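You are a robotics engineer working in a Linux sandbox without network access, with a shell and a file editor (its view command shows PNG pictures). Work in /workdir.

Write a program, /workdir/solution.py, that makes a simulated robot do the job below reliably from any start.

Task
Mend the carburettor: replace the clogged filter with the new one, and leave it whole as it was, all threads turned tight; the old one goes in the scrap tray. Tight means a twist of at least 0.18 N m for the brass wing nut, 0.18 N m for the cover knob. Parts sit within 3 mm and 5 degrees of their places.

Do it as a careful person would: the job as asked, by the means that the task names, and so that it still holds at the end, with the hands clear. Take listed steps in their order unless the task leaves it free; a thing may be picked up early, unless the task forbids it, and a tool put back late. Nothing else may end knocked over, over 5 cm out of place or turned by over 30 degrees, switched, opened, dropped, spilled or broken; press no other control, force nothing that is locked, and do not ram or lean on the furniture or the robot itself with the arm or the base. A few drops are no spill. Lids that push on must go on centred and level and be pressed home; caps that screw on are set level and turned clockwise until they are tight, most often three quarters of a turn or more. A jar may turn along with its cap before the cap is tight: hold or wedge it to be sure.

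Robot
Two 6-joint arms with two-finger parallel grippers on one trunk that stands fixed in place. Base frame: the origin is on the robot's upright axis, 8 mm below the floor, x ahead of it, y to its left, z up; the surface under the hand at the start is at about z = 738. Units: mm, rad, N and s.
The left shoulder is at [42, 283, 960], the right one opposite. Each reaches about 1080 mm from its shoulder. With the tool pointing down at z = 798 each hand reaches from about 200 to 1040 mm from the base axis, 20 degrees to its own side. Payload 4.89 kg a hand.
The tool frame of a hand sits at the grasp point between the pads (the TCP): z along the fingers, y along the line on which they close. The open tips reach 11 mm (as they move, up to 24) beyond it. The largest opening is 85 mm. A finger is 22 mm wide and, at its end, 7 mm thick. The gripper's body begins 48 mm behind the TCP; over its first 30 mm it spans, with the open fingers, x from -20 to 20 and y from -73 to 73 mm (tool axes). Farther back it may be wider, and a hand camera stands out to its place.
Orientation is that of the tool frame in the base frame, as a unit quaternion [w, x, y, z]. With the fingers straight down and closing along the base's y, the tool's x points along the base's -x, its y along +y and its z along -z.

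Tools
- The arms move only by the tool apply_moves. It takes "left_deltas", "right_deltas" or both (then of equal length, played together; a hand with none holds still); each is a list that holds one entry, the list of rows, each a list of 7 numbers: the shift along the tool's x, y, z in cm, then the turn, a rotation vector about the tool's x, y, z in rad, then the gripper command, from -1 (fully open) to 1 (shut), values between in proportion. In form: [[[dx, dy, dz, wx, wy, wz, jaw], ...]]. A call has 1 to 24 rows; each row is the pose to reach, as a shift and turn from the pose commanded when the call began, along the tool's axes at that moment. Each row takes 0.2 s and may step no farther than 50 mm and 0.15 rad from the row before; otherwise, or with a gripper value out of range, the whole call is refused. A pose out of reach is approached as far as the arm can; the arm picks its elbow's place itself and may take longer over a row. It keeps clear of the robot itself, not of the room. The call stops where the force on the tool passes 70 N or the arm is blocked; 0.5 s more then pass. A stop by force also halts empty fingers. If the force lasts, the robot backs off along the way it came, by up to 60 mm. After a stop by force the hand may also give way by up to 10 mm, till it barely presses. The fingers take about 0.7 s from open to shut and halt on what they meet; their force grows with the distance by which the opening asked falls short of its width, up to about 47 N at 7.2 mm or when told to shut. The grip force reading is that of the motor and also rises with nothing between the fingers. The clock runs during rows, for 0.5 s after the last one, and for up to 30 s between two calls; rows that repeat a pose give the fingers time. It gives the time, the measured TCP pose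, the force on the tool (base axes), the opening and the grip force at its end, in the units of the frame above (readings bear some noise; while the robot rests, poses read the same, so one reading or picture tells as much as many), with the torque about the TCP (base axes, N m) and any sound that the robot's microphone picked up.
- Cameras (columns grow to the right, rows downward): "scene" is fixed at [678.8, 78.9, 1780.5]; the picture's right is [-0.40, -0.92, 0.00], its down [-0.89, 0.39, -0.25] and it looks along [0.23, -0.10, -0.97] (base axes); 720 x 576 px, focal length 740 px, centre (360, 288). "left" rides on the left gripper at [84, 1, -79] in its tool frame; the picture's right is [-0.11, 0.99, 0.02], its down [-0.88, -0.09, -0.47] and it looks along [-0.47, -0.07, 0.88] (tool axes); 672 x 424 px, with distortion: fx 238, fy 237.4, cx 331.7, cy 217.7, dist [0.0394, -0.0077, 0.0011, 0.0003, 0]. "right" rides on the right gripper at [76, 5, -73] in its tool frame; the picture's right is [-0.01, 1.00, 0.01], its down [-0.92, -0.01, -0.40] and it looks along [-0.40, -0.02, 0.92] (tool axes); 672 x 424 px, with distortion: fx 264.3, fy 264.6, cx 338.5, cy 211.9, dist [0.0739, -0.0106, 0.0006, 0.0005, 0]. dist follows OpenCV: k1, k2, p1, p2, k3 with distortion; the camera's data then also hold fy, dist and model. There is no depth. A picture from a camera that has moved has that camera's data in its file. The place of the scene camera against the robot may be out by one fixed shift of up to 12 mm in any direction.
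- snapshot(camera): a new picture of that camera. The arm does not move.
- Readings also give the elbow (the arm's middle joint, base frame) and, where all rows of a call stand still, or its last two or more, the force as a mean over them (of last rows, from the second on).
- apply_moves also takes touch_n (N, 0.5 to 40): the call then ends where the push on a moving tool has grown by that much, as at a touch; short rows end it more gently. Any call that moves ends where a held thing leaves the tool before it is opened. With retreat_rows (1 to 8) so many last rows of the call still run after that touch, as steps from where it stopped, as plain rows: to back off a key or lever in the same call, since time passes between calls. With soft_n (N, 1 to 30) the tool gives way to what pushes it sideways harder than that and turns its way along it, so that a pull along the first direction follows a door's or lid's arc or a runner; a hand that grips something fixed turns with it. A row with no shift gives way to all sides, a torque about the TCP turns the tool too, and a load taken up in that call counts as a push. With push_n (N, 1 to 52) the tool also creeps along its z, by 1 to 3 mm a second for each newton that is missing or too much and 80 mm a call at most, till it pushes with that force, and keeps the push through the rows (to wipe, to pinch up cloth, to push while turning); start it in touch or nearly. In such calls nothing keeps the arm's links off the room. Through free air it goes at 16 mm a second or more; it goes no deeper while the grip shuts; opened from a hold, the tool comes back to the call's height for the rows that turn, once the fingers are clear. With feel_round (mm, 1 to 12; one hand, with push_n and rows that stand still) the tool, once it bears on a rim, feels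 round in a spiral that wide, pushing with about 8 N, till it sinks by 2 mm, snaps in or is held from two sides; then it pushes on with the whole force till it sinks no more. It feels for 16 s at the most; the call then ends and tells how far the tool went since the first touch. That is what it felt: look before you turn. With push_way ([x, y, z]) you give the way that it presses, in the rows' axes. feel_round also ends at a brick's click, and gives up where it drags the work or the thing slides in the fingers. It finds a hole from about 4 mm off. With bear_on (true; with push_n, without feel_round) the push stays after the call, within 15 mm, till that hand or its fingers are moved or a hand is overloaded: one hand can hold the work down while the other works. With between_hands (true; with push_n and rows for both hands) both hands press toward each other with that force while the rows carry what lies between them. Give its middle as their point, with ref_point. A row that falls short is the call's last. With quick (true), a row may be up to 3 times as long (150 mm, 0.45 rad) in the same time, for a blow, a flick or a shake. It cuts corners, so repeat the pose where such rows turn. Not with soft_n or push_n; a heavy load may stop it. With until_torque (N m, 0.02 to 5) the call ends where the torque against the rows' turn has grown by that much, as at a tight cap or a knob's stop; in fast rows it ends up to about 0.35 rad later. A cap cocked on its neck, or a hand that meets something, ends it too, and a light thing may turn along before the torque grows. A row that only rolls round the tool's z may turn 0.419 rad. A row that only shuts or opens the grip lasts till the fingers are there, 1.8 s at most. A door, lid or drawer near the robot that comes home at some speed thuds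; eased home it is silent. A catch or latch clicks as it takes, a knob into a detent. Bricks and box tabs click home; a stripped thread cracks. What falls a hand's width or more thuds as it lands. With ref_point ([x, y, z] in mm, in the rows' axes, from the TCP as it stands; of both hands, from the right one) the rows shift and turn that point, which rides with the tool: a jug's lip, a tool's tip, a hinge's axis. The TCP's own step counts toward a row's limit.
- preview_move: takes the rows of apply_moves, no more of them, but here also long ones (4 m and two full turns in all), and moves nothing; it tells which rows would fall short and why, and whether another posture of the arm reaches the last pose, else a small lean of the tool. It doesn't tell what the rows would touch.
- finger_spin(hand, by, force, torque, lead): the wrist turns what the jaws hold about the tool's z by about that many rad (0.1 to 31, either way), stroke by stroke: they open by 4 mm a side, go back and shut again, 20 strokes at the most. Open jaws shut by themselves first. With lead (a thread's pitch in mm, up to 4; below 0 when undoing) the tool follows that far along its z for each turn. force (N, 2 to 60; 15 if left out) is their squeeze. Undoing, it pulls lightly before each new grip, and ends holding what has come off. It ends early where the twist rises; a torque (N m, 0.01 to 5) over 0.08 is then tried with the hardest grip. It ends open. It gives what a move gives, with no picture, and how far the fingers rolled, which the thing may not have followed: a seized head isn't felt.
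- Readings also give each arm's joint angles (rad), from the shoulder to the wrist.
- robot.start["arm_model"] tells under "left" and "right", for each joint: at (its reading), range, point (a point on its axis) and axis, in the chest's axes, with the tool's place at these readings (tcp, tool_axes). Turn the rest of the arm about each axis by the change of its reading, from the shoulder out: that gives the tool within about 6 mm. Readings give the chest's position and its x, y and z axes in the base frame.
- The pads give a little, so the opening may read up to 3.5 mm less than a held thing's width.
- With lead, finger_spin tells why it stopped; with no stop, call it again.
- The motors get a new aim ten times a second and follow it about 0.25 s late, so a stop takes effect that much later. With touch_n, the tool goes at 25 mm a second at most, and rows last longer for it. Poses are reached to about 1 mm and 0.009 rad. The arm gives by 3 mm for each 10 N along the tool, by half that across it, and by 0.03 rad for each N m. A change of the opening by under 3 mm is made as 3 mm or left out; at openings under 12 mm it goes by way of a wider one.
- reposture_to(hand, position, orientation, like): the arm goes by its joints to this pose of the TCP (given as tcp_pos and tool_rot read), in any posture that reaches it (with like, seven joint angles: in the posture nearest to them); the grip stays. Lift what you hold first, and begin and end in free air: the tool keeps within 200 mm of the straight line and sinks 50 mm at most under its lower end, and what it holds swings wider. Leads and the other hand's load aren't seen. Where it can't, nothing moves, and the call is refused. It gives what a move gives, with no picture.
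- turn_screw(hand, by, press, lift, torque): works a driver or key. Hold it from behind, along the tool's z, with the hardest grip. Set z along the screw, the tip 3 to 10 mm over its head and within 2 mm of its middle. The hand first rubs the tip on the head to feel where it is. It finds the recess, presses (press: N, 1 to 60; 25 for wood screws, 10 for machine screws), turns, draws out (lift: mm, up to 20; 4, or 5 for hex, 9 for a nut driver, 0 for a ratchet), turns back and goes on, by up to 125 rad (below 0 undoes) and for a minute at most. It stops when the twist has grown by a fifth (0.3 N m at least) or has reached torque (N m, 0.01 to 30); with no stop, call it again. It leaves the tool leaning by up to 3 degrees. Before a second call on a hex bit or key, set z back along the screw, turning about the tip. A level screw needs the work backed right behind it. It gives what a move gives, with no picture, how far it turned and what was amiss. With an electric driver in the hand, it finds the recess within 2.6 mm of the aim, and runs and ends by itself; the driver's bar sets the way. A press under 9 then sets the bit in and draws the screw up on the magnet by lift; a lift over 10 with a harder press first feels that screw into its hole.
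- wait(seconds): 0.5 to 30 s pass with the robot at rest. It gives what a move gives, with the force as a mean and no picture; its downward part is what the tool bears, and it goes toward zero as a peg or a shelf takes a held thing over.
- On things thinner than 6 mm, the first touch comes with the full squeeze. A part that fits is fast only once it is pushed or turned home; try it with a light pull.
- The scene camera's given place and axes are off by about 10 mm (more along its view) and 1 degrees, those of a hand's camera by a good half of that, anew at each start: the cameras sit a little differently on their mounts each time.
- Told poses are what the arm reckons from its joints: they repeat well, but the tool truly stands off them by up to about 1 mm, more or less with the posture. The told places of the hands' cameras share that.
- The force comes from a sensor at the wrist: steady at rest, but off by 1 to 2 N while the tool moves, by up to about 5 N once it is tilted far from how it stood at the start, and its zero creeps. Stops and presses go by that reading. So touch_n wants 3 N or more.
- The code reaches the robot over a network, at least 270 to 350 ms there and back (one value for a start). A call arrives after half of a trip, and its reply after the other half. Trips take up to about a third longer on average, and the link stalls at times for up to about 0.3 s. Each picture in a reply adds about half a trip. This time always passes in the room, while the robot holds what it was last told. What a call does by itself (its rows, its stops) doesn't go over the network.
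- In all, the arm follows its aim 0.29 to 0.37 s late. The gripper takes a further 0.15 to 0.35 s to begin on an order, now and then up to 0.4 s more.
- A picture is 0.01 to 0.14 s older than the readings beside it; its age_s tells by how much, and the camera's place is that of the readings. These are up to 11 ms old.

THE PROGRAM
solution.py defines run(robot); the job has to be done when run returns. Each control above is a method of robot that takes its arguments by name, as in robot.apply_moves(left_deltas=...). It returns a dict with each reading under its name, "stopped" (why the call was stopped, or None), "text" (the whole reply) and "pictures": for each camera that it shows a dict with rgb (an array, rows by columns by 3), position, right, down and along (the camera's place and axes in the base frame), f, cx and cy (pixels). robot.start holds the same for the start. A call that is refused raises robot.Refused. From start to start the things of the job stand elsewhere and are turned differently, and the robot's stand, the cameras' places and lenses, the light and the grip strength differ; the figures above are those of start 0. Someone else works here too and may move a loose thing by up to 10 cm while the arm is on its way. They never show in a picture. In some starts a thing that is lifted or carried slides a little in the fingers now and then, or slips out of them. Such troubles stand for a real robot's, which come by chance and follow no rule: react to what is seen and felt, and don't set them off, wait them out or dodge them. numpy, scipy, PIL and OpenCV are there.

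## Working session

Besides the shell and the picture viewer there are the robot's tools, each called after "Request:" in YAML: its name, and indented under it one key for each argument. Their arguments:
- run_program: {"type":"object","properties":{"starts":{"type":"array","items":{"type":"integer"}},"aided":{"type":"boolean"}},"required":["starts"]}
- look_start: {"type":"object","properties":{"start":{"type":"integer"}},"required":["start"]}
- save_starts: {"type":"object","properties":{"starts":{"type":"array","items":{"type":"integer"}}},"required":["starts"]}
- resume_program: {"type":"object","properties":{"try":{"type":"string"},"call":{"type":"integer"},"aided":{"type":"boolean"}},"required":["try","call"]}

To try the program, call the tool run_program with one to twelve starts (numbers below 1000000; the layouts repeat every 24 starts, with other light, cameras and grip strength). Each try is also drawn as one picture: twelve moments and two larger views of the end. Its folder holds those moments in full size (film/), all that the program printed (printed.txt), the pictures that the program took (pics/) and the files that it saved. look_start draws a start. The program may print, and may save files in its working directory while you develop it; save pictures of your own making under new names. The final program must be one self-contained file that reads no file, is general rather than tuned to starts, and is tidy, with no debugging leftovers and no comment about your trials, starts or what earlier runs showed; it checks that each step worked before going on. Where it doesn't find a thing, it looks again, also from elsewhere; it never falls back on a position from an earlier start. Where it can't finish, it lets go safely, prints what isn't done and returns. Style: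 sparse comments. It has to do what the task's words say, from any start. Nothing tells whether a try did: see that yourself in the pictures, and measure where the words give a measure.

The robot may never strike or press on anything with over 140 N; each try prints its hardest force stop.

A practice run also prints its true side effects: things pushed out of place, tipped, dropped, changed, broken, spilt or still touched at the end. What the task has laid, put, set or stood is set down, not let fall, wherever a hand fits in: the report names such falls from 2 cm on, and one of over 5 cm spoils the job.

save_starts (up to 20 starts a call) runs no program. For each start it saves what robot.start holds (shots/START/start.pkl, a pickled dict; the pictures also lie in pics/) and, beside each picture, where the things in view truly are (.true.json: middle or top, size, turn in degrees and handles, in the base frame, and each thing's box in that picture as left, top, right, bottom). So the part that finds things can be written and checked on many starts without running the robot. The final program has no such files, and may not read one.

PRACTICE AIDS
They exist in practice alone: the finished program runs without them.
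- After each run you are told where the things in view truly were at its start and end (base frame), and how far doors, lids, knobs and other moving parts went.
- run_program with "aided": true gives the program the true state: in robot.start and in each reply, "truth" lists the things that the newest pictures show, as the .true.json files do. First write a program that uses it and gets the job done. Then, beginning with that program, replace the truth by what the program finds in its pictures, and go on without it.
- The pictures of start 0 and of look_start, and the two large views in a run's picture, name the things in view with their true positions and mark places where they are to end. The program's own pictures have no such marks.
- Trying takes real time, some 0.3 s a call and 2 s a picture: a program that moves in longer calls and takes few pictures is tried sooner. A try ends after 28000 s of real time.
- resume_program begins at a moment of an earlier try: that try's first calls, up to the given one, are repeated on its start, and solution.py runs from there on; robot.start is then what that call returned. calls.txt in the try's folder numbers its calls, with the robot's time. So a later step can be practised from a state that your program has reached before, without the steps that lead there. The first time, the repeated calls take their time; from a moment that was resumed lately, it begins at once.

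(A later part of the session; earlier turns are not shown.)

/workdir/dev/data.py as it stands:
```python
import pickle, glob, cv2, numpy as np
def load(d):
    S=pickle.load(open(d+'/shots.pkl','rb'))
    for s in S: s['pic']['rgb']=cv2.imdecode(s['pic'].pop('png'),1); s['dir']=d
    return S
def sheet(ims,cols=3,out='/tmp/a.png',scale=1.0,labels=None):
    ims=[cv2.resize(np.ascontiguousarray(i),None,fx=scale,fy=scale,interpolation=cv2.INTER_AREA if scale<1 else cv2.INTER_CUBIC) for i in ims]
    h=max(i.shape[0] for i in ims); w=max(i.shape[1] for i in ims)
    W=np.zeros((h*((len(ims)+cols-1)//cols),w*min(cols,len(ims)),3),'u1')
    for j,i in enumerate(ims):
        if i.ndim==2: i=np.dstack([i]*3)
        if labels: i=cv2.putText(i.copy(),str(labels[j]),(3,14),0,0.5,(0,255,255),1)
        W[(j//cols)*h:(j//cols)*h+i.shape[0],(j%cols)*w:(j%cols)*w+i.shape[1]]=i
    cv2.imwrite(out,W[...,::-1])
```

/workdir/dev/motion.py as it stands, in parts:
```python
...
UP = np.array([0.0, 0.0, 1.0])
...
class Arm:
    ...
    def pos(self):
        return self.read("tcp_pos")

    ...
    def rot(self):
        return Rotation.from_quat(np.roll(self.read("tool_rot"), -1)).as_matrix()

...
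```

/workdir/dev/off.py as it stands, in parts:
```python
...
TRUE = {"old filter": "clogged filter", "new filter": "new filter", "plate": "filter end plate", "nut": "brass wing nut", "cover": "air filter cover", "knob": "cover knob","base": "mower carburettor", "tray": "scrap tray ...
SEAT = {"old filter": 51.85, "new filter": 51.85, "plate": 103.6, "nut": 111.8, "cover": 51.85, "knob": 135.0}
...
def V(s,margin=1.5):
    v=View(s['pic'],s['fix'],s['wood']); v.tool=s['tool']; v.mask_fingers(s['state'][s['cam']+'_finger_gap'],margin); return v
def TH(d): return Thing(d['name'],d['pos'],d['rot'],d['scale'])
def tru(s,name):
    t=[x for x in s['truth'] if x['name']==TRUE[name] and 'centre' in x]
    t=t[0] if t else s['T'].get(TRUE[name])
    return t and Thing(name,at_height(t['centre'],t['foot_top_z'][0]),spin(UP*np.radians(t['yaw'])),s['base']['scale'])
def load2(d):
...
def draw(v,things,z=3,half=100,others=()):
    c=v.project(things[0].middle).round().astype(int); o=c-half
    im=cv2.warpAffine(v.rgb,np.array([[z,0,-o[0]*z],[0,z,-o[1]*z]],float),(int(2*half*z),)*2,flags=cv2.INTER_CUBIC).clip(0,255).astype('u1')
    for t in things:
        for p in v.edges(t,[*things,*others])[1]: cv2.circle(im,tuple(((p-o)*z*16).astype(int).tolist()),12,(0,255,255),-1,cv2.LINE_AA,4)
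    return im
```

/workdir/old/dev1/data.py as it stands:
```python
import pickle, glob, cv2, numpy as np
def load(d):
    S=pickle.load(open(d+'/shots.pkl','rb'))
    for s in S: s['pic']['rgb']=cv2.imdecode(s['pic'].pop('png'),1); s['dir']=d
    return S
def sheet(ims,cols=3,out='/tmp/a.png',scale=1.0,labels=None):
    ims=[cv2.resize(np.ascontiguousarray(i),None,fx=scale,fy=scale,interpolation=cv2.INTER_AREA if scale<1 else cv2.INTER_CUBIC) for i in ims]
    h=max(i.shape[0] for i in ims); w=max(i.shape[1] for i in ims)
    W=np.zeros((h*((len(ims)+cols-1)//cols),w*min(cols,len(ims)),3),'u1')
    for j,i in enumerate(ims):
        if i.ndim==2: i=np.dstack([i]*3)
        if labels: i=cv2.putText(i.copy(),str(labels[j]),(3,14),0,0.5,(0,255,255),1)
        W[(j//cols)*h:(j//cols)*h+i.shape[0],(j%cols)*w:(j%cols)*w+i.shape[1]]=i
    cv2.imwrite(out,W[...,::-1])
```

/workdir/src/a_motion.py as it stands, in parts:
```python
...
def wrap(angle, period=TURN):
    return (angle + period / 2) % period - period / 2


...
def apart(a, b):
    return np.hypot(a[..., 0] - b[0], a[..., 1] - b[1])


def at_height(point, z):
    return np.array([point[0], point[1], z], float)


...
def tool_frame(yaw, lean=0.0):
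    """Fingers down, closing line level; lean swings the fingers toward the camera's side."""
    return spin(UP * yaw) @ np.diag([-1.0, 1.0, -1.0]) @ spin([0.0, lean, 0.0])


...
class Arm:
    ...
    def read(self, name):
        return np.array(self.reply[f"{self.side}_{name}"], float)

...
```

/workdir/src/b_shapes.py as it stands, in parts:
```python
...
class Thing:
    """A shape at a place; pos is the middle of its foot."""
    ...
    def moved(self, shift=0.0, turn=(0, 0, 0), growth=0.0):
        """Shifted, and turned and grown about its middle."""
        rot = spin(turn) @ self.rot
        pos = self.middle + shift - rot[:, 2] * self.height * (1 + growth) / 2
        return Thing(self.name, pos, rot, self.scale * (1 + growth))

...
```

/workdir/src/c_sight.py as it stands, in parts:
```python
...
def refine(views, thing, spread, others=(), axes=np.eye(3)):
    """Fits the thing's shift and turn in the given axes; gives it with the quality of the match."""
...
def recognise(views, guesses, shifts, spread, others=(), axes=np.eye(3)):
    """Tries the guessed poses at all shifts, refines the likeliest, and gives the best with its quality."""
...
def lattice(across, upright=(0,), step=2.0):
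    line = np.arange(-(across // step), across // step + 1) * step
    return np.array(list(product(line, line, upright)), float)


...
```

View /tmp/a.png

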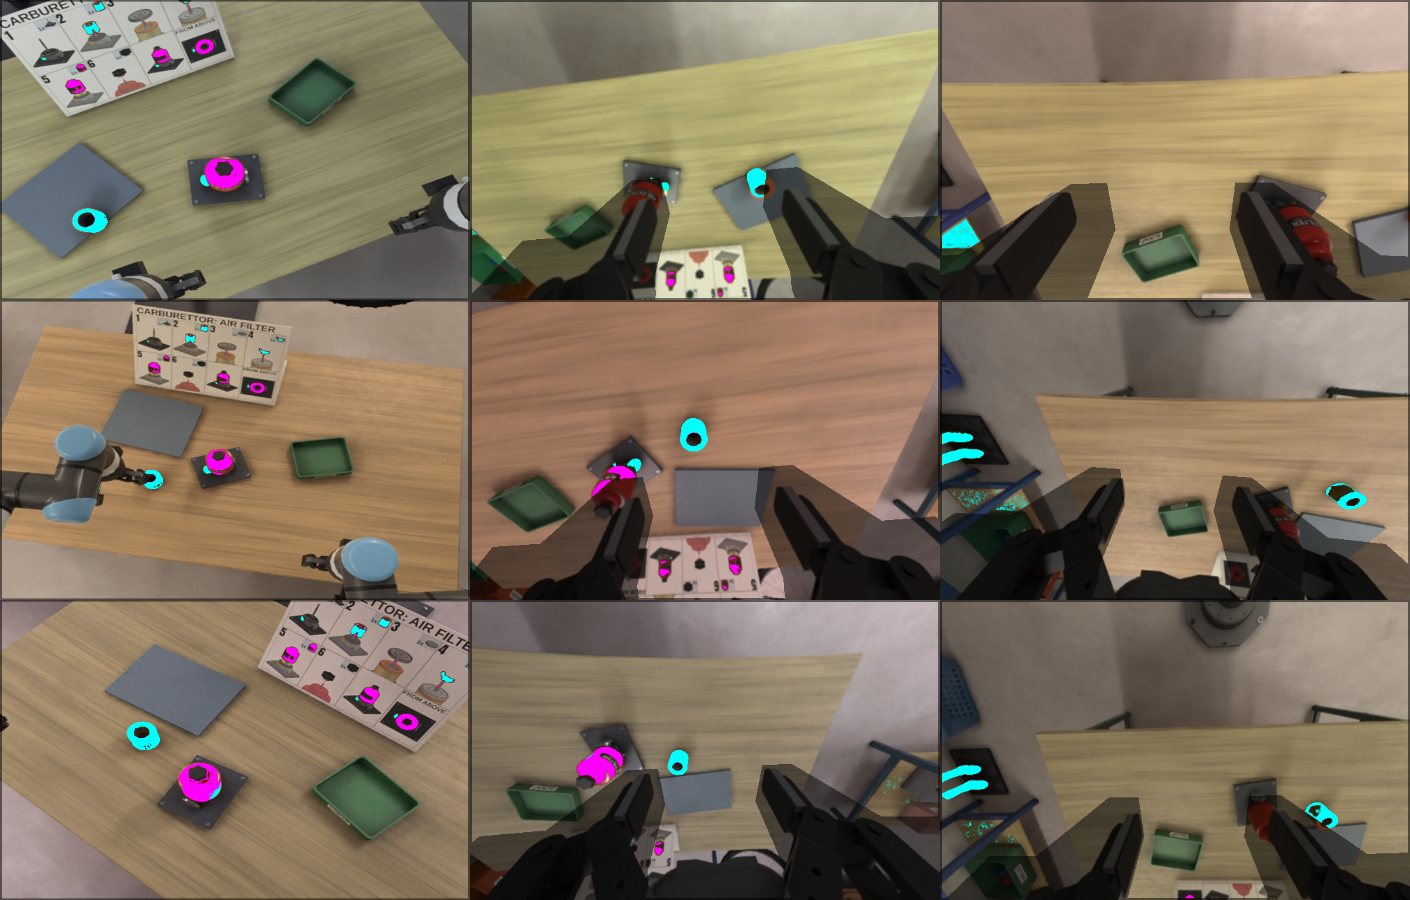

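```bash
cd /workdir && cat > dev/evloc.py <<'E'
exec(open('dev/off.py').read())
rng=np.random.default_rng(0); R={}; bad=[]
def spins(t):
    per={'nut':np.pi,'knob':np.pi/3}.get(t.name,0.1)
    return [t.moved(turn=t.rot[:,2]*a) for a in np.arange(0,per-.01,np.pi/12)]
for d in sorted(glob.glob('runs/02[01]_*')):
    S=load2(d)
    for i,s in enumerate(S):
        if 'fix' not in s: continue
        n=[n for n in SEAT if s['tag'].endswith(n)]
        if not n or s['tag'].startswith(('cracked','blocked')): continue
        n=n[0]; t=tru(s,n); b=TH(s['base']); v=V(s); t0=time.time()
        if s['T'][TRUE[n]]['tilt']>1: continue
        body=Thing('body',b.pos,scale=b.scale)
        if s['held']:
            kind='held '+n+(' (stud)' if s['tag'].startswith(('lifted','over stud','near')) else ''); h=TH(s['held']); ref=Thing(n,at_height(h.pos,t.pos[2]),t.rot,b.scale)
            if apart(ref.pos,t.pos)>1.8: ref=t
            g=ref.moved([0,0,rng.uniform(0,7)],UP*rng.uniform(-.1,.1))
            f,q=recognise([v],[g],lattice(0,np.arange(-10,1.1,1)),[1,.3,3,.01,.03,.2],[body],s['tool'][1])
        elif n in s['mounted']:
            oth=[body,*(Thing(m,b.pos+UP*SEAT[m]*b.scale,scale=b.scale) for m in s['mounted'])]
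            b=refine([v],b,[3,3,0,0,0,.06],oth)[0]; body=Thing('body',b.pos,scale=b.scale)
            kind='on '+n; ref=Thing(n,at_height(b.pos,t.pos[2]),t.rot,b.scale)
            if n in('nut','knob'):
                f,q=recognise([v],spins(ref.moved([0,0,rng.uniform(-3,3)],UP*rng.uniform(0,9))),lattice(0,np.arange(-4,4.1,1)),[.3,.3,3,0,0,.2],[body])
            else: f,q=recognise([v],[ref],lattice(8),[3,3,.7,.02,.02,0],[body])
        else:
            kind='loose '+n; ref=t
            f,q=recognise([v],spins(t.moved([*rng.uniform(-12,12,2),0],UP*rng.uniform(0,9))),lattice(16),[3,3,.7,.02,.02,.2],[body])
        e=tool_frame(np.arctan2(-s['tool'][1][0,1],s['tool'][1][1,1])).T@(f.pos-ref.pos)*[1,1,-1]
        r=[*e,np.degrees(f.tilt),np.degrees(wrap(f.yaw-t.yaw,np.pi if n=='nut' else np.pi/3)) if n in('nut','knob') else 0,q,time.time()-t0]
        R.setdefault(kind,[]).append(r)
        if np.abs(e).max()>2.2 or q<.55 or r[3]>3 or abs(r[4])>6: print(d[9:],i,s['tag'],np.array(r)); bad.append(draw(v,[f],100/(f.radius*2+25),int(f.radius*2+25),[body]))
for k in sorted(R): X=np.array(R[k]); print('%-22s'%k,len(X),'med',np.median(X,0),'sd',1.48*np.median(np.abs(X-np.median(X,0)),0)[:5],'qmin %.2f'%X[:,5].min())
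if bad: sheet(bad[:24],8)
E
time python3 dev/evloc.py | tail -48
```

```text
start10 28 lifted cover [ 0.16  0.18 -2.69  0.53  0.    0.72  0.02]
start10 29 over place cover [-0.75  0.1  -2.86  0.45  0.    0.78  0.03]
start10 57 locate new filter [-0.25  0.28 -0.2   0.37  0.    0.44  0.03]
start1006 29 over place cover [-0.72  0.01 -3.75  0.15  0.    0.84  0.03]
start1022 28 taken cover [-0.27 -0.39 -2.81  0.57  0.    0.65  0.02]
start1022 30 over place cover [-0.64 -0.25 -3.77  0.6   0.    0.78  0.03]
start12 36 locate nut [ 0.01  0.02  0.41  0.   -7.15  0.73  0.1 ]
start12 42 locate plate [-2.23  0.24  0.35  0.49  0.    0.74  0.05]
start17 25 taken cover [ 0.15  0.17 -2.67  0.8   0.    0.76  0.02]
start17 32 locate nut [-0.01 -0.1   0.07  0.   -9.58  0.66  0.1 ]
start17 66 locate plate [-2.36  0.15  0.02  0.59  0.    0.87  0.05]
start17 74 locate nut [-0.   -0.27  0.34  0.   -8.96  0.72  0.11]
start18 29 lifted cover [ 0.55 -0.26 -3.68  1.18  0.    0.65  0.03]
start18 30 over place cover [-0.64 -0.23 -3.14  0.24  0.    0.77  0.03]
start18 35 locate nut [-0.05 -0.1   0.59  0.   10.44  0.67  0.1 ]
start18 39 locate nut [-0.03  0.11  0.45  0.   10.95  0.7   0.1 ]
start18 46 taken plate [ 0.07 -0.12  1.61  3.53  0.    0.82  0.02]
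start18 57 locate new filter [ 0.22 -0.15  0.26  0.4   0.    0.4   0.03]
start2 39 locate plate [-3.11  0.45  0.09  1.    0.    0.72  0.05]
start2 60 locate plate [-3.36 -0.13  0.07  0.64  0.    0.78  0.06]
start21 29 left cover [-2.32 -0.46 -0.67  0.78  0.    0.88  0.03]
start21 33 locate nut [ -0.02   0.09   0.63   0.   -10.19   0.75   0.1 ]
start9 27 taken cover [ 1.78  0.66 -2.37  1.34  0.    0.72  0.03]
start9 28 lifted cover [ 0.76 -0.13 -2.32  0.55  0.    0.72  0.02]
held cover             33 med [-0.05 -0.08 -0.91  0.41  0.    0.84  0.03] sd [0.49 0.26 1.5  0.29 0.  ] qmin 0.62
held cover (stud)      24 med [ 0.08 -0.06 -0.29  0.33  0.    0.87  0.02] sd [0.33 0.18 1.2  0.28 0.  ] qmin 0.65
held knob              19 med [ 0.14 -0.04  0.11  0.29  0.01  0.97  0.02] sd [0.32 0.12 0.61 0.29 0.6 ] qmin 0.75
held knob (stud)       19 med [ 0.1  -0.05 -0.32  0.32  0.02  0.97  0.02] sd [0.09 0.12 0.41 0.24 0.54] qmin 0.88
held new filter        14 med [0.35 0.02 0.37 0.46 0.   0.66 0.03] sd [0.44 0.14 0.59 0.2  0.  ] qmin 0.60
held new filter (stud) 20 med [ 0.24 -0.13  0.58  0.49  0.    0.7   0.03] sd [0.7  0.23 0.33 0.19 0.  ] qmin 0.56
held nut               21 med [ 0.02  0.04  0.32  0.34 -0.17  0.79  0.03] sd [0.14 0.18 0.56 0.36 0.28] qmin 0.68
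held nut (stud)        21 med [0.02 0.01 0.24 0.38 0.04 0.75 0.02] sd [0.15 0.19 0.67 0.25 0.65] qmin 0.66
held old filter        27 med [ 0.05  0.01 -0.11  0.66  0.    0.66  0.03] sd [0.63 0.24 0.6  0.21 0.  ] qmin 0.51
held old filter (stud) 12 med [ 0.21 -0.05 -0.18  0.42  0.    0.63  0.03] sd [0.17 0.13 0.88 0.28 0.  ] qmin 0.58
held plate             35 med [0.18 0.08 0.1  0.21 0.   0.83 0.02] sd [0.29 0.21 0.37 0.12 0.  ] qmin 0.73
held plate (stud)      21 med [0.4  0.04 0.2  0.16 0.   0.85 0.02] sd [0.27 0.16 0.54 0.1  0.  ] qmin 0.80
loose cover            19 med [-0.44  0.3  -0.14  0.27  0.    0.89  0.03] sd [0.57 0.44 0.25 0.2  0.  ] qmin 0.67
loose knob             19 med [ 0.49 -0.26  0.16  0.17 -0.06  0.96  0.05] sd [0.26 0.37 0.22 0.09 0.49] qmin 0.92
loose new filter       17 med [-0.27 -0.06 -0.01  0.59  0.    0.74  0.03] sd [0.57 0.5  0.3  0.32 0.  ] qmin 0.40
loose nut              22 med [-0.13  0.15 -0.03  0.22 -0.44  0.84  0.11] sd [0.46 0.29 0.04 0.14 0.34] qmin 0.79
loose old filter       16 med [-0.96  0.07  0.3   1.03  0.    0.82  0.03] sd [0.71 0.49 0.24 0.71 0.  ] qmin 0.66
loose plate            22 med [-0.08  0.3   0.05  0.96  0.    0.68  0.03] sd [0.51 0.4  0.39 0.74 0.  ] qmin 0.60
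on cover               19 med [ 0.17 -0.04 -0.1   0.18  0.    0.91  0.06] sd [0.18 0.18 0.1  0.1  0.  ] qmin 0.85
on knob                91 med [ 0.1  -0.06 -0.47  0.   -0.07  0.93  0.07] sd [0.07 0.12 0.43 0.   0.38] qmin 0.79
on new filter          10 med [ 0.51 -0.24  0.03  0.19  0.    0.74  0.06] sd [0.37 0.44 0.11 0.11 0.  ] qmin 0.66
on nut                 125 med [-0.02 -0.02  0.02  0.   -0.13  0.79  0.1 ] sd [0.02 0.18 0.42 0.   1.12] qmin 0.62
on old filter          12 med [ 0.43 -0.07  0.1   0.22  0.    0.75  0.06] sd [0.09 0.25 0.34 0.23 0.  ] qmin 0.69
on plate               22 med [-1.81  0.14  0.05  0.55  0.    0.77  0.05] sd [0.61 0.24 0.17 0.35 0.  ] qmin 0.54
real	0m48.709s
user	0m48.482s
sys	0m0.376s
```

```bash
cd /workdir && ls -la . src dev && cat src/a_motion.py
```

```text
.:
total 84
drwxr-xr-x 10 agent agent  4096 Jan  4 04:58 .
drwxr-xr-x 22 root  root   4096 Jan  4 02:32 ..
drwxr-xr-x  2 agent agent  4096 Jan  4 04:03 __pycache__
drwxr-xr-x  2 agent agent  4096 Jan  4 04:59 dev
drwxr-xr-x  3 agent agent  4096 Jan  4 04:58 old
drwxr-xr-x  2 agent agent  4096 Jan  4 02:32 pics
drwxr-xr-x 46 agent agent  4096 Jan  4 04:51 runs
drwxr-xr-x 42 agent agent  4096 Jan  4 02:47 shots
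-rw-r--r--  1 agent agent 44252 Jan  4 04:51 solution.py
drwxr-xr-x  2 agent agent  4096 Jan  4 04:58 src
drwxr-xr-x  3 agent agent  4096 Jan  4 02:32 start0

dev:
total 120
drwxr-xr-x  2 agent agent  4096 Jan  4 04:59 .
drwxr-xr-x 10 agent agent  4096 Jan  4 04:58 ..
-rw-r--r--  1 agent agent  3283 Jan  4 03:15 base.py
-rw-r--r--  1 agent agent   132 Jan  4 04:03 build.sh
-rw-r--r--  1 agent agent  3181 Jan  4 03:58 cal0.py
-rw-r--r--  1 agent agent  6446 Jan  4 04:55 caly.pkl
-rw-r--r--  1 agent agent   806 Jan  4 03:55 data.py
-rw-r--r--  1 agent agent  2437 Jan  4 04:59 evloc.py
-rw-r--r--  1 agent agent  1449 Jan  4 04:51 exp1.py
-rw-r--r--  1 agent agent 20643 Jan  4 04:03 job.py
-rw-r--r--  1 agent agent   978 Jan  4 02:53 mont.py
-rw-r--r--  1 agent agent  6100 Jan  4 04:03 motion.py
-rw-r--r--  1 agent agent  2460 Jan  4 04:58 off.py
-rw-r--r--  1 agent agent  2676 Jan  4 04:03 rec.py
-rw-r--r--  1 agent agent  2251 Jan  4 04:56 shapes.py
-rw-r--r--  1 agent agent 11354 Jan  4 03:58 sight.py
-rw-r--r--  1 agent agent   966 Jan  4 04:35 slides.py
-rw-r--r--  1 agent agent   858 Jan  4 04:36 threads.py
-rw-r--r--  1 agent agent   861 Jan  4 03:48 top.py
-rw-r--r--  1 agent agent   280 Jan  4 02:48 truth.py
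-rw-r--r--  1 agent agent  2179 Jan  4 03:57 tune.py

src:
total 36
drwxr-xr-x  2 agent agent  4096 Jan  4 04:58 .
drwxr-xr-x 10 agent agent  4096 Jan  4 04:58 ..
-rw-r--r--  1 agent agent  8104 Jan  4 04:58 a_motion.py
-rw-r--r--  1 agent agent  5597 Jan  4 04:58 b_shapes.py
-rw-r--r--  1 agent agent 10996 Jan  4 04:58 c_sight.py
"""Changes the carburettor's air filter: knob, cover, wing nut and end plate come off and go back on."""
from collections import namedtuple
from itertools import product

import cv2
import numpy as np
from scipy import ndimage
from scipy.spatial import cKDTree
from scipy.spatial.transform import Rotation

UP = np.array([0.0, 0.0, 1.0])
TURN = 2 * np.pi


class Trouble(Exception):
    """A step did not work out; it may be tried again."""


def spin(vector):
    return Rotation.from_rotvec(vector).as_matrix()


def unit(v):
    return v / (np.linalg.norm(v, axis=-1, keepdims=True) + 1e-12)


def wrap(angle, period=TURN):
    return (angle + period / 2) % period - period / 2


def ramp(value, low, high):
    return np.clip((value - low) / (high - low), 0, 1).astype(np.float32)


def apart(a, b):
    return np.hypot(a[..., 0] - b[0], a[..., 1] - b[1])


def at_height(point, z):
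    return np.array([point[0], point[1], z], float)


# Arms

def tool_frame(yaw, lean=0.0):
    """Fingers down, closing line level; lean swings the fingers toward the camera's side."""
    return spin(UP * yaw) @ np.diag([-1.0, 1.0, -1.0]) @ spin([0.0, lean, 0.0])


def tip_length(gap):
    return np.sqrt(57.5 ** 2 - (gap / 2 - 5.5) ** 2) - 33.2


def finger_sections(gap, side, margin=0.0):
    """Corners of a finger's cross-sections from its tip to its root, in tool axes."""
    tip = tip_length(gap)
    levels = [(tip + margin, 11, 8), (tip - 38, 11, 24), (tip - 42, 19, 34), (-70, 20, 45 - gap / 6)]
    return np.array([[(x * (half + margin), side * (gap / 2 + y), z) for x in (-1, 0, 1)
                      for y in (-margin, thick + margin)] for z, half, thick in levels])


def hand_points(gap):
    """Points on the fingers, the gripper's body and the camera, in tool axes."""
    fingers = [np.linspace(a, b, 6).reshape(-1, 3) for side in (-1, 1)
               for a, b in zip(finger_sections(gap, side), finger_sections(gap, side)[1:])]
    palm = product((-20, 0, 20), (-20, 0, 20), [-48])
    body = product((-58, -30, 0, 35), (-38, 0, 38), (-88, -125))
    camera = product((60, 85, 105), (-18, 0, 18), (-72, -105))
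    return np.vstack([*fingers, *palm, *body, *camera])


class Arm:
    """One arm, with the pose that it was last told."""

    LINKS, OFFSET, WRIST, TOOL = 817.0, 134.0, 100.0, 242.0

    def __init__(self, robot, side):
        self.robot, self.side, self.reply = robot, side, robot.start
        self.sign = 1 if side == "left" else -1
        self.base = np.add(robot.start["chest position"], robot.start["arm_model"][side]["point"][0])
        self.opening = min(self.gap, 85.0)
        self.held = None
        self.resync()

    def read(self, name):
        return np.array(self.reply[f"{self.side}_{name}"], float)

    @property
    def pos(self):
        return self.read("tcp_pos")

    @property
    def rot(self):
        return Rotation.from_quat(np.roll(self.read("tool_rot"), -1)).as_matrix()

    @property
    def gap(self):
        return float(self.read("finger_gap"))

    @property
    def twist(self):
        return self.sign * self.read("joint angles")[6]

    @property
    def yaw(self):
        rough = self.twist - self.sign * self.read("joint angles")[0]
        return rough + wrap(np.arctan2(-self.aim_rot[0, 1], self.aim_rot[1, 1]) - rough)

    @property
    def lean(self):
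        return np.arctan2(self.aim_rot[2, 0], -self.aim_rot[2, 2])

    @property
    def load(self):
        return self.held.carried(self.pos, self.rot)

    def resync(self):
        self.aim, self.aim_rot = self.pos, self.rot

    def heading(self, point):
        """Yaw of the tool over a point when the wrist is not twisted."""
        way = point[:2] - self.base[:2]
        return np.arctan2(way[1], way[0]) + self.sign * np.arcsin(min(1, self.OFFSET / np.hypot(*way)))

    def posture(self, pos, yaw, lean):
        """How far the arm is from full stretch at this pose, and the twist of its wrist."""
        rot = tool_frame(yaw, lean)
        wrist = pos - self.TOOL * rot[:, 2]
        normal = spin(UP * self.heading(wrist))[:, 1]
        link = unit(np.cross(rot[:, 2], normal))
        stretch = np.linalg.norm(np.cross(wrist - self.WRIST * link - self.base, normal))
        rough = yaw - self.heading(wrist)
        return self.LINKS - stretch, rough + wrap(np.arctan2(-link @ rot[:, 1], -link @ rot[:, 0]) - rough)

    def reaches(self, pos, yaw, lean):
        slack, twist = self.posture(pos, yaw, lean)
        return (12 if abs(lean) > 0.1 else 0) < slack < 550 and abs(twist) < 2.9

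    def reachable(self, pos, yaw, lean):
        """The position, drawn toward the shoulder as far as needed."""
        pos = np.array(pos, float)
        while self.posture(pos, yaw, lean)[0] < 1:
            pos[:2] -= unit(pos[:2] - self.base[:2]) / 2
        return pos

    def play(self, poses, **options):
        """Runs (position, rotation, opening) rows in one call; true if it was stopped."""
        rows, last = [], np.zeros(3)
        for pos, rot, opening in poses:
            turn = Rotation.from_matrix(self.aim_rot.T @ rot).as_rotvec()
            last = min(turn, turn - TURN * unit(turn), key=lambda t: np.linalg.norm(t - last))
            shift = self.aim_rot.T @ (pos - self.aim) / 10
            rows.append([*map(float, shift), *map(float, last), float(np.clip(1 - opening / 42.5, -1, 1))])
        self.reply = self.robot.apply_moves(**{f"{self.side}_deltas": [rows]}, **options)
        begin = self.aim
        self.aim, self.aim_rot, self.opening = poses[-1]
        stopped = self.reply["stopped"] or ""
        if "row's line" in stopped:
            way = unit(self.aim - begin)
            self.aim = begin + way * (way @ (self.pos - begin))
        elif stopped or "push_n" in options or "short" in self.reply["text"]:
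            self.resync()
        if self.held and (self.gap < self.opening + 1.2 or "left the tool" in stopped):
            self.dropped, self.held = self.load, None
            raise Trouble(f"the {self.dropped.name} slipped out of the fingers")
        if stopped and not options:
            raise Trouble(f"the {self.side} hand was {stopped}")
        return bool(stopped)

    def move(self, pos=None, yaw=None, lean=None, opening=None, step=40.0, rest=0, **options):
        """Goes along a straight line; true if it was stopped on the way."""
        begin = np.array([*self.aim, self.yaw, self.lean])
        end = begin.copy()
        for part, value in ((slice(0, 3), pos), (3, yaw), (4, lean)):
            if value is not None:
                end[part] = value
        end[:3] = self.reachable(end[:3], *end[3:])
        opening = self.opening if opening is None else opening
        way = end - begin
        count = int(max(1, np.ceil(np.linalg.norm(way[:3]) / step), np.ceil(np.hypot(*way[3:]) / 0.12)))
        line = [begin + way * min(k / count, 1) for k in range(1, count + rest + 1)]
        poses = [(p[:3], tool_frame(*p[3:]), opening) for p in line]
        return any(self.play(poses[k:k + 24], **options) for k in range(0, len(poses), 24))

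    def roll(self, angle, sink=0.0, opening=None, step=0.4, **options):
        """Turns clockwise about the tool's axis, after setting the opening if one is given."""
        poses = [] if opening is None else [(self.aim, self.aim_rot, opening)]
        opening = self.opening if opening is None else opening
        count = int(max(1, np.ceil(abs(angle) / step)))
        for share in np.arange(1, count + 1) / count:
            poses.append((self.aim + self.aim_rot[:, 2] * sink * share,
                          self.aim_rot @ spin(UP * angle * share), opening))
        return any(self.play(poses[k:k + 24], **options) for k in range(0, len(poses), 24))

    def grip(self, opening):
        self.play([(self.aim, self.aim_rot, min(opening, 85))])
        return self.gap

    def torque(self):
        """Mean of some readings of the moment about the upright."""
        replies = [self.reply] + [self.robot.wait(seconds=0.5) for _ in range(3)]
        return np.mean([reply[f"{self.side}_moment"][2] for reply in replies])
```

```bash
cd /workdir && cat src/b_shapes.py src/c_sight.py
```

```text
# Shapes, in mm at the carburettor's nominal size

class Solid:
    """A profile of (radius, height) corners swept round the z axis along an outline."""

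    def __init__(self, profile, bore=0.0, outline=np.ones_like, count=72, rot=np.eye(3), shift=(0, 0, 0), creases=True):
        self.profile, self.bore, self.outline = np.array(profile, float), bore, outline
        self.rot, self.shift = rot, np.array(shift, float)
        corners = np.array([(bore, profile[0][1]), *profile, (bore, profile[-1][1])], float)
        pitch = max(1.2, TURN * self.profile[:, 0].max() / count)
        loop = np.vstack([np.linspace(a, b, int(np.hypot(*(b - a)) / pitch) + 1, endpoint=False)
                          for a, b in zip(corners, np.roll(corners, -1, 0))])
        angle = np.arange(count) * TURN / count
        radius = np.maximum(loop[:, :1], 0.01) * outline(angle)
        mesh = np.dstack([radius * np.cos(angle), radius * np.sin(angle), loop[:, 1:] + 0 * angle]) @ rot.T + shift
        ring, rib = np.roll(mesh, -1, 1) - mesh, np.roll(mesh, -1, 0) - mesh
        face = unit(np.cross(ring + np.roll(ring, -1, 0), rib))
        real = np.concatenate([radius, radius]) > 0.1
        self.points = np.concatenate([mesh + ring / 2, mesh + rib / 2])[real]
        self.ways = unit(np.concatenate([ring, rib])[real])
        self.faces = np.stack([np.concatenate([face, face])[real],
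                               np.concatenate([np.roll(face, 1, 0), np.roll(face, 1, 1)])[real]])
        self.sharp = creases & (np.sum(self.faces[0] * self.faces[1], -1) < 0.5)

    def contains(self, points):
        x, y, z = np.moveaxis((points - self.shift) @ self.rot, -1, 0)
        radii, heights = self.profile.T
        inside = (z > heights[0] + 0.2) & (z < heights[-1] - 0.2)
        x, y, z = x[inside], y[inside], z[inside]
        radius = np.hypot(x, y) / self.outline(np.arctan2(y, x))
        inside[inside] = (radius > self.bore * 1.04) & (radius < np.interp(z, heights, radii) - 0.3)
        return inside

    def edges(self, eye):
        """Points, directions and outward ways of the edges that face the eye, and which lie on the outline."""
        front = np.sum(self.faces * (eye - self.points), -1) > 0
        limb = front[0] != front[1]
        seen = limb | (self.sharp & front[0])
        return self.points[seen], self.ways[seen], self.faces.sum(0)[seen], limb[seen]


def oblong(aspect, power):
    return lambda a: (np.abs(np.cos(a)) ** power + np.abs(np.sin(a) / aspect) ** power) ** (-1 / power)


ELEMENT = Solid([(29.75, 0), (29.75, 4), (29, 6), (29, 46), (29.75, 48), (29.75, 52)], bore=18.6)
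SHOULDER = [(33.5 + 5.95 * np.cos(a), 55.05 + 11.1 * np.sin(a)) for a in np.linspace(0, np.pi / 2, 5)]
SCREWS = [Solid([(4, 12.4), (4, 14.4)], count=16, shift=(x, y, 0), creases=False)
          for x in (-68.2, 68.2) for y in (-52.7, 52.7)]
WINGS = [Solid([(8.1, -1.7), (8.1, 1.7)], outline=oblong(0.673, 2), count=32, creases=False,
               rot=spin([0, -0.654 * side, 0]) @ spin([np.pi / 2, 0, 0]), shift=(10.8 * side, 0, 9))
         for side in (-1, 1)]
SHAPES = {
    "base": [Solid([(77.0, 2.55), (77.2, 12.4)], outline=oblong(0.798, 60), count=160, creases=False), *SCREWS],
    "body": [Solid([(30, 13), (42, 44), (42, 52)], creases=False),
             Solid([(4.0, 52), (4.0, 122), (3.1, 123), (3.1, 146)], count=16)],
    "old filter": [ELEMENT],
    "new filter": [ELEMENT],
    "plate": [Solid([(29.65, 0), (30, 5.2), (28.8, 6.4), (16, 8.3)], bore=4.3)],
    "nut": [Solid([(8.15, 0), (7.25, 9.3)], bore=4.3, count=40), *WINGS],
    "cover": [Solid([(39.4, 0), *SHOULDER, (23.9, 66.65), (23.9, 81.1), (21.4, 83.1)], bore=3.4, creases=False)],
    "knob": [Solid([(9.5, 0), (9.5, 8.2), (17.3, 8.2), (17.3, 17.5), (15.8, 18.6)], count=96, creases=False,
                   outline=lambda a: 1 - 0.084 * (1 - np.cos(6 * a)))],
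}


class Thing:
    """A shape at a place; pos is the middle of its foot."""

    def __init__(self, name, pos, rot=np.eye(3), scale=1.0):
        self.name, self.pos, self.rot, self.scale = name, np.array(pos, float), rot, scale
        self.solids = SHAPES[name]
        self.radius = self.solids[0].profile[:, 0].max() * scale
        self.height = self.solids[0].profile[-1, 1] * scale
        self.top = self.pos + rot[:, 2] * self.height
        self.middle = (self.pos + self.top) / 2
        self.yaw = np.arctan2(rot[1, 0], rot[0, 0])
        self.tilt = np.arccos(np.clip(rot[2, 2], -1, 1))

    def moved(self, shift=0.0, turn=(0, 0, 0), growth=0.0):
        """Shifted, and turned and grown about its middle."""
        rot = spin(turn) @ self.rot
        pos = self.middle + shift - rot[:, 2] * self.height * (1 + growth) / 2
        return Thing(self.name, pos, rot, self.scale * (1 + growth))

    def carried(self, pos, rot):
        """From the axes of a tool at this pose into the base frame."""
        return Thing(self.name, pos + rot @ self.pos, rot @ self.rot, self.scale)

    def gripped(self, pos, rot):
        """From the base frame into the axes of a tool at this pose."""
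        return self.carried(-rot.T @ pos, rot.T)

    def outward(self, points):
        return (np.asarray(points) * self.scale) @ self.rot.T + self.pos

    def inward(self, points):
        return (points - self.pos) @ self.rot / self.scale

    @property
    def cloud(self):
        return self.outward(np.vstack([solid.points for solid in self.solids]))

    @property
    def ground(self):
        """The point under its middle, level with its lowest point."""
        return at_height(self.middle, self.cloud[:, 2].min())


# Sight

CELL = 3.0
GRID = np.dstack(np.meshgrid(np.arange(300, 1150, CELL), np.arange(-750, 750, CELL), 0.0))

# Ranges of log(red / green), log(green / blue) and log(brightness), less those of the bench's wood.
COLOURS = {
    "wood": [(-0.04, 0.04), (-0.08, 0.05), (-0.6, 0.3)],
    "tray": [(-1.2, -0.33), (-0.15, 0.5), (-1.8, 0.0)],
    "cover": [(0.8, 3.0), (-0.8, 0.55), (-1.3, 0.6)],
    "new filter": [(-0.1, 0.85), (0.2, 2.0), (-0.9, 0.6)],
    "old filter": [(0.14, 0.42), (-0.12, 0.3), (-1.7, -0.15)],
    "nut": [(-0.12, 0.28), (0.17, 1.5), (-1.1, 0.6)],
    "plate": [(-0.35, -0.02), (-0.6, -0.13), (-0.5, 0.8)],
    "knob": [(-0.35, 0.0), (-0.6, -0.1), (-1.9, -0.3)],
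    "base": [(-0.4, 0.0), (-0.7, -0.1), (-1.9, -0.2)],
}


class View:
    """A picture with the camera that took it."""

    def __init__(self, picture, fix=np.zeros(9), wood=0.0):
        self.rgb = cv2.GaussianBlur(np.asarray(picture["rgb"], np.float32), (0, 0), 0.7)
        red, green, blue = logs = np.log(np.moveaxis(self.rgb, -1, 0) + 6)
        self.shades = np.dstack([red - green, green - blue, logs.max(0)]) - np.float32(wood)
        self.tints = {}
        self.told_eye = np.array(picture["position"], float)
        self.told_axes = np.array([picture[axis] for axis in ("right", "down", "along")], float)
        self.told_focal = np.array([picture["f"], picture.get("fy", picture["f"])], float)
        self.told_centre = np.array([picture["cx"], picture["cy"]], float) - 0.5
        self.dist = np.array(picture.get("dist", np.zeros(5)), float)
        self.adjust(fix)
        self.clear = np.zeros(self.rgb.shape[:2], np.uint8)
        self.clear[3:-3, 3:-3] = 1

    def adjust(self, fix):
        self.eye = self.told_eye + fix[:3] @ self.told_axes
        self.axes = spin(fix[3:6]) @ self.told_axes
        self.centre = self.told_centre + fix[6:8]
        self.focal = self.told_focal * (1 + fix[8])

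    def bend(self, flat):
        k1, k2, p1, p2, k3 = self.dist
        x, y = flat[..., 0], flat[..., 1]
        r2 = np.minimum(x * x + y * y, 3.5)
        gain = 1 + r2 * (k1 + r2 * (k2 + r2 * k3))
        return np.stack([x * gain + 2 * p1 * x * y + p2 * (r2 + 2 * x * x),
                         y * gain + 2 * p2 * x * y + p1 * (r2 + 2 * y * y)], -1)

    def project(self, points):
        local = (points - self.eye) @ self.axes.T
        flat = np.clip(local[..., :2] / np.maximum(local[..., 2:], 1.0), -8, 8)
        return self.bend(flat) * self.focal + self.centre

    def mask_fingers(self, gap, margin):
        pos, rot = self.tool
        for side in (-1, 1):
            sections = self.project(finger_sections(gap, side, margin) @ rot.T + pos).round().astype(np.int32)
            for pair in zip(sections, sections[1:]):
                cv2.fillConvexPoly(self.clear, cv2.convexHull(np.vstack(pair)), 0)

    def tint(self, name):
        """How well each pixel has the thing's colour, from 0 to 1."""
        if name not in self.tints:
            low, high = np.float32(COLOURS[name]).T
            self.tints[name] = ramp(np.minimum(self.shades - low, high - self.shades).min(-1), -0.06, 0) * self.clear
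        return self.tints[name]

    def unhidden(self, points, things):
        steps = np.concatenate([np.arange(1.5, 20, 1.5), np.arange(20, 190, 4.0)])
        rays = points[:, None] + unit(self.eye - points)[:, None] * steps[:, None]
        seen = sample(self.clear, self.project(points)[None])[0] > 0
        for thing in things:
            for solid in thing.solids:
                seen[seen] = ~solid.contains(thing.inward(rays[seen])).any(1)
        return seen

    def edges(self, thing, others=()):
        """The thing's edge points in sight: in its own axes, as pixels, their normals, and if on its outline."""
        eye = thing.inward(self.eye)
        local, ways, outs, limb = map(np.concatenate, zip(*(solid.edges(eye) for solid in thing.solids)))
        pixels, ahead, aside = (self.project(thing.outward(local + 0.1 * step)) for step in (0, ways, outs))
        normals = unit(ahead - pixels)[:, ::-1] * [1, -1]
        normals *= np.sign(np.sum(normals * (aside - pixels), 1))[:, None]
        grown = [other.moved(growth=0.04) for other in others if other is not thing]
        seen = self.unhidden(thing.outward(local), [thing, *grown])
        return local[seen], pixels[seen], normals[seen], limb[seen]

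    def seek(self, pixels, normals, reach, image=None):
        """Offset along each normal to the best edge, and its strength; a given image has to fall outward."""
        offsets = np.arange(-reach - 1, reach + 1.1, 0.5)
        strip = sample(self.rgb if image is None else image, pixels[:, None] + normals[:, None] * offsets[:, None])
        slope = strip[:, :-2] - strip[:, 2:]
        slope = np.linalg.norm(slope, axis=-1) if image is None else np.maximum(slope, 0) * 60
        left, middle, right = slope[:, :-2], slope[:, 1:-1], slope[:, 2:]
        peaks = middle * ((middle >= left) & (middle > right))
        best = np.argmax(peaks * np.exp(-(offsets[2:-2] / reach) ** 2), 1)
        pick = np.arange(len(best)), best
        fine = (left - right)[pick] / np.minimum((left - 2 * middle + right)[pick], -1e-6) / 4
        return offsets[2:-2][best] + np.clip(fine, -0.5, 0.5), peaks[pick]


def sample(image, pixels):
    if not pixels.size:
        return np.zeros(pixels.shape[:2] + image.shape[2:])
    return cv2.remap(image, pixels.astype(np.float32), None, cv2.INTER_LINEAR)


def fit(views, build, spread, reaches, start=None, others=(), images=None):
    """Fits the edges of the things that build(values) sets up; spread is how far the values may stray from 0.

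    Gives the values and, per view and thing, the share of its edge points that were met and their number."""
    spread = np.array(spread, float)
    values = np.zeros(len(spread)) if start is None else np.array(start, float)
    free = np.flatnonzero(spread)
    for reach in reaches:
        things, marks = build(values), []
        for k, view in enumerate(views):
            for n, thing in enumerate(things):
                local, pixels, normals, limb = view.edges(thing, [*things, *others])
                offset, strength = view.seek(pixels, normals, reach, images and images[k])
                weight = ramp(strength, 2.5, 9.0) * (limb if images else 1)
                marks.append((view, n, local, pixels + normals * offset[:, None], normals, weight))

        def misses(trial):
            placed = build(trial)
            return np.concatenate([np.sum((view.project(placed[n].outward(local)) - goal) * normals, 1)
                                   for view, n, local, goal, normals, _ in marks])

        weights, noise = np.concatenate([mark[-1] for mark in marks]), reach / 4
        miss = misses(values)
        slopes = np.stack([(misses(values + nudge / 1e3) - miss) * 1e3 for nudge in np.diag(spread)[free]], 1)
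        change = np.zeros(len(free))
        for softness in (3, 2, 1, 1):
            trust = weights / (1 + ((miss + slopes @ change) / (noise * softness)) ** 2) ** 2 / (2 * noise) ** 2
            change = -np.linalg.solve(slopes.T * trust @ slopes + np.eye(len(free)),
                                      slopes.T @ (trust * miss) + values[free] / spread[free])
        values[free] += change * spread[free]
    met = (np.abs(misses(values)) < 0.8) * weights
    parts = np.split(met, np.cumsum([len(mark[-1]) for mark in marks])[:-1])
    counts = np.reshape([len(part) for part in parts], (len(views), -1))
    return values, np.reshape([part.sum() for part in parts], counts.shape) / np.maximum(counts, 1), counts


def likeness(view, thing, shifts=np.zeros((1, 3)), others=(), span=1.0):
    """For each shift of the thing: how well the picture has its edges, and its colour."""
    local, _, normals, _ = view.edges(thing, others)
    inside = thing.cloud[::len(thing.cloud) // 80 | 1]
    inside = inside[view.unhidden(inside, others)]
    if min(len(local), len(inside)) < 8:
        return np.zeros((2, len(shifts)))
    skip = len(local) // 100 + 1
    pixels, normals = view.project(thing.outward(local[::skip]) + shifts[:, None]), normals[::skip]
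    step = sample(view.rgb, pixels + span * normals) - sample(view.rgb, pixels - span * normals)
    return np.array([np.mean(np.tanh(np.linalg.norm(step, axis=-1) / 50) * sample(view.clear, pixels), 1),
                     np.mean(sample(view.tint(thing.name), view.project(inside + shifts[:, None])), 1)])


def refine(views, thing, spread, others=(), axes=np.eye(3)):
    """Fits the thing's shift and turn in the given axes; gives it with the quality of the match."""
    def build(values):
        return [thing.moved(axes @ values[:3], axes @ values[3:6], values[6])]

    values, shares, counts = fit(views, build, [*spread, 0.1 / thing.radius], [4, 2.5, 1.5, 1.5], others=others)
    found = build([*values[:6], 0])[0]
    colour = max(likeness(view, found, others=others)[1, 0] for view in views)
    return found, np.sum(shares * counts) / max(counts.sum(), 50) * ramp(colour, 0.1, 0.35)


def recognise(views, guesses, shifts, spread, others=(), axes=np.eye(3)):
    """Tries the guessed poses at all shifts, refines the likeliest, and gives the best with its quality."""
    tried = []
    for guess in guesses:
        edges, colour = np.mean([likeness(view, guess, shifts, others, 1.8) for view in views], 0)
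        scores = edges * (0.3 + colour)
        tried.append((scores.max(), guess.moved(shifts[scores.argmax()])))
    tried.sort(key=lambda entry: -entry[0])
    fits = [refine(views, thing, spread, others, axes) for _, thing in tried[:2 + len(tried) // 12]]
    return max(fits, key=lambda entry: entry[1])


def lattice(across, upright=(0,), step=2.0):
    line = np.arange(-(across // step), across // step + 1) * step
    return np.array(list(product(line, line, upright)), float)


def plan_view(views, name, z):
    """For each cell of the grid at height z, the share of the views that show the thing's colour there."""
    pixels = [view.project(GRID + z * UP) for view in views]
    tinted = sum(sample(view.tint(name), place) for view, place in zip(views, pixels))
    seen = sum(sample(view.clear, place) for view, place in zip(views, pixels))
    return tinted / np.maximum(seen, min(2, len(views)))


def sightings(views, name, radius, heights):
    """Patches of the thing's colour and size, as (strength, point), the strongest first."""
    found = []
    for z in heights:
        plan = plan_view(views, name, z) ** 2
        inner, outer = (ndimage.gaussian_filter(plan, share * radius / CELL) for share in (0.5, 1.3))
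        peaks = (inner - outer == ndimage.maximum_filter(inner - outer, 15)) & (inner - outer > 0.08)
        found += zip((inner - outer)[peaks], GRID[peaks] + z * UP)
    found.sort(key=lambda entry: -entry[0])
    return [(strength, point) for k, (strength, point) in enumerate(found)
            if all(apart(point, other) > radius + 10 for _, other in found[:k])]
```

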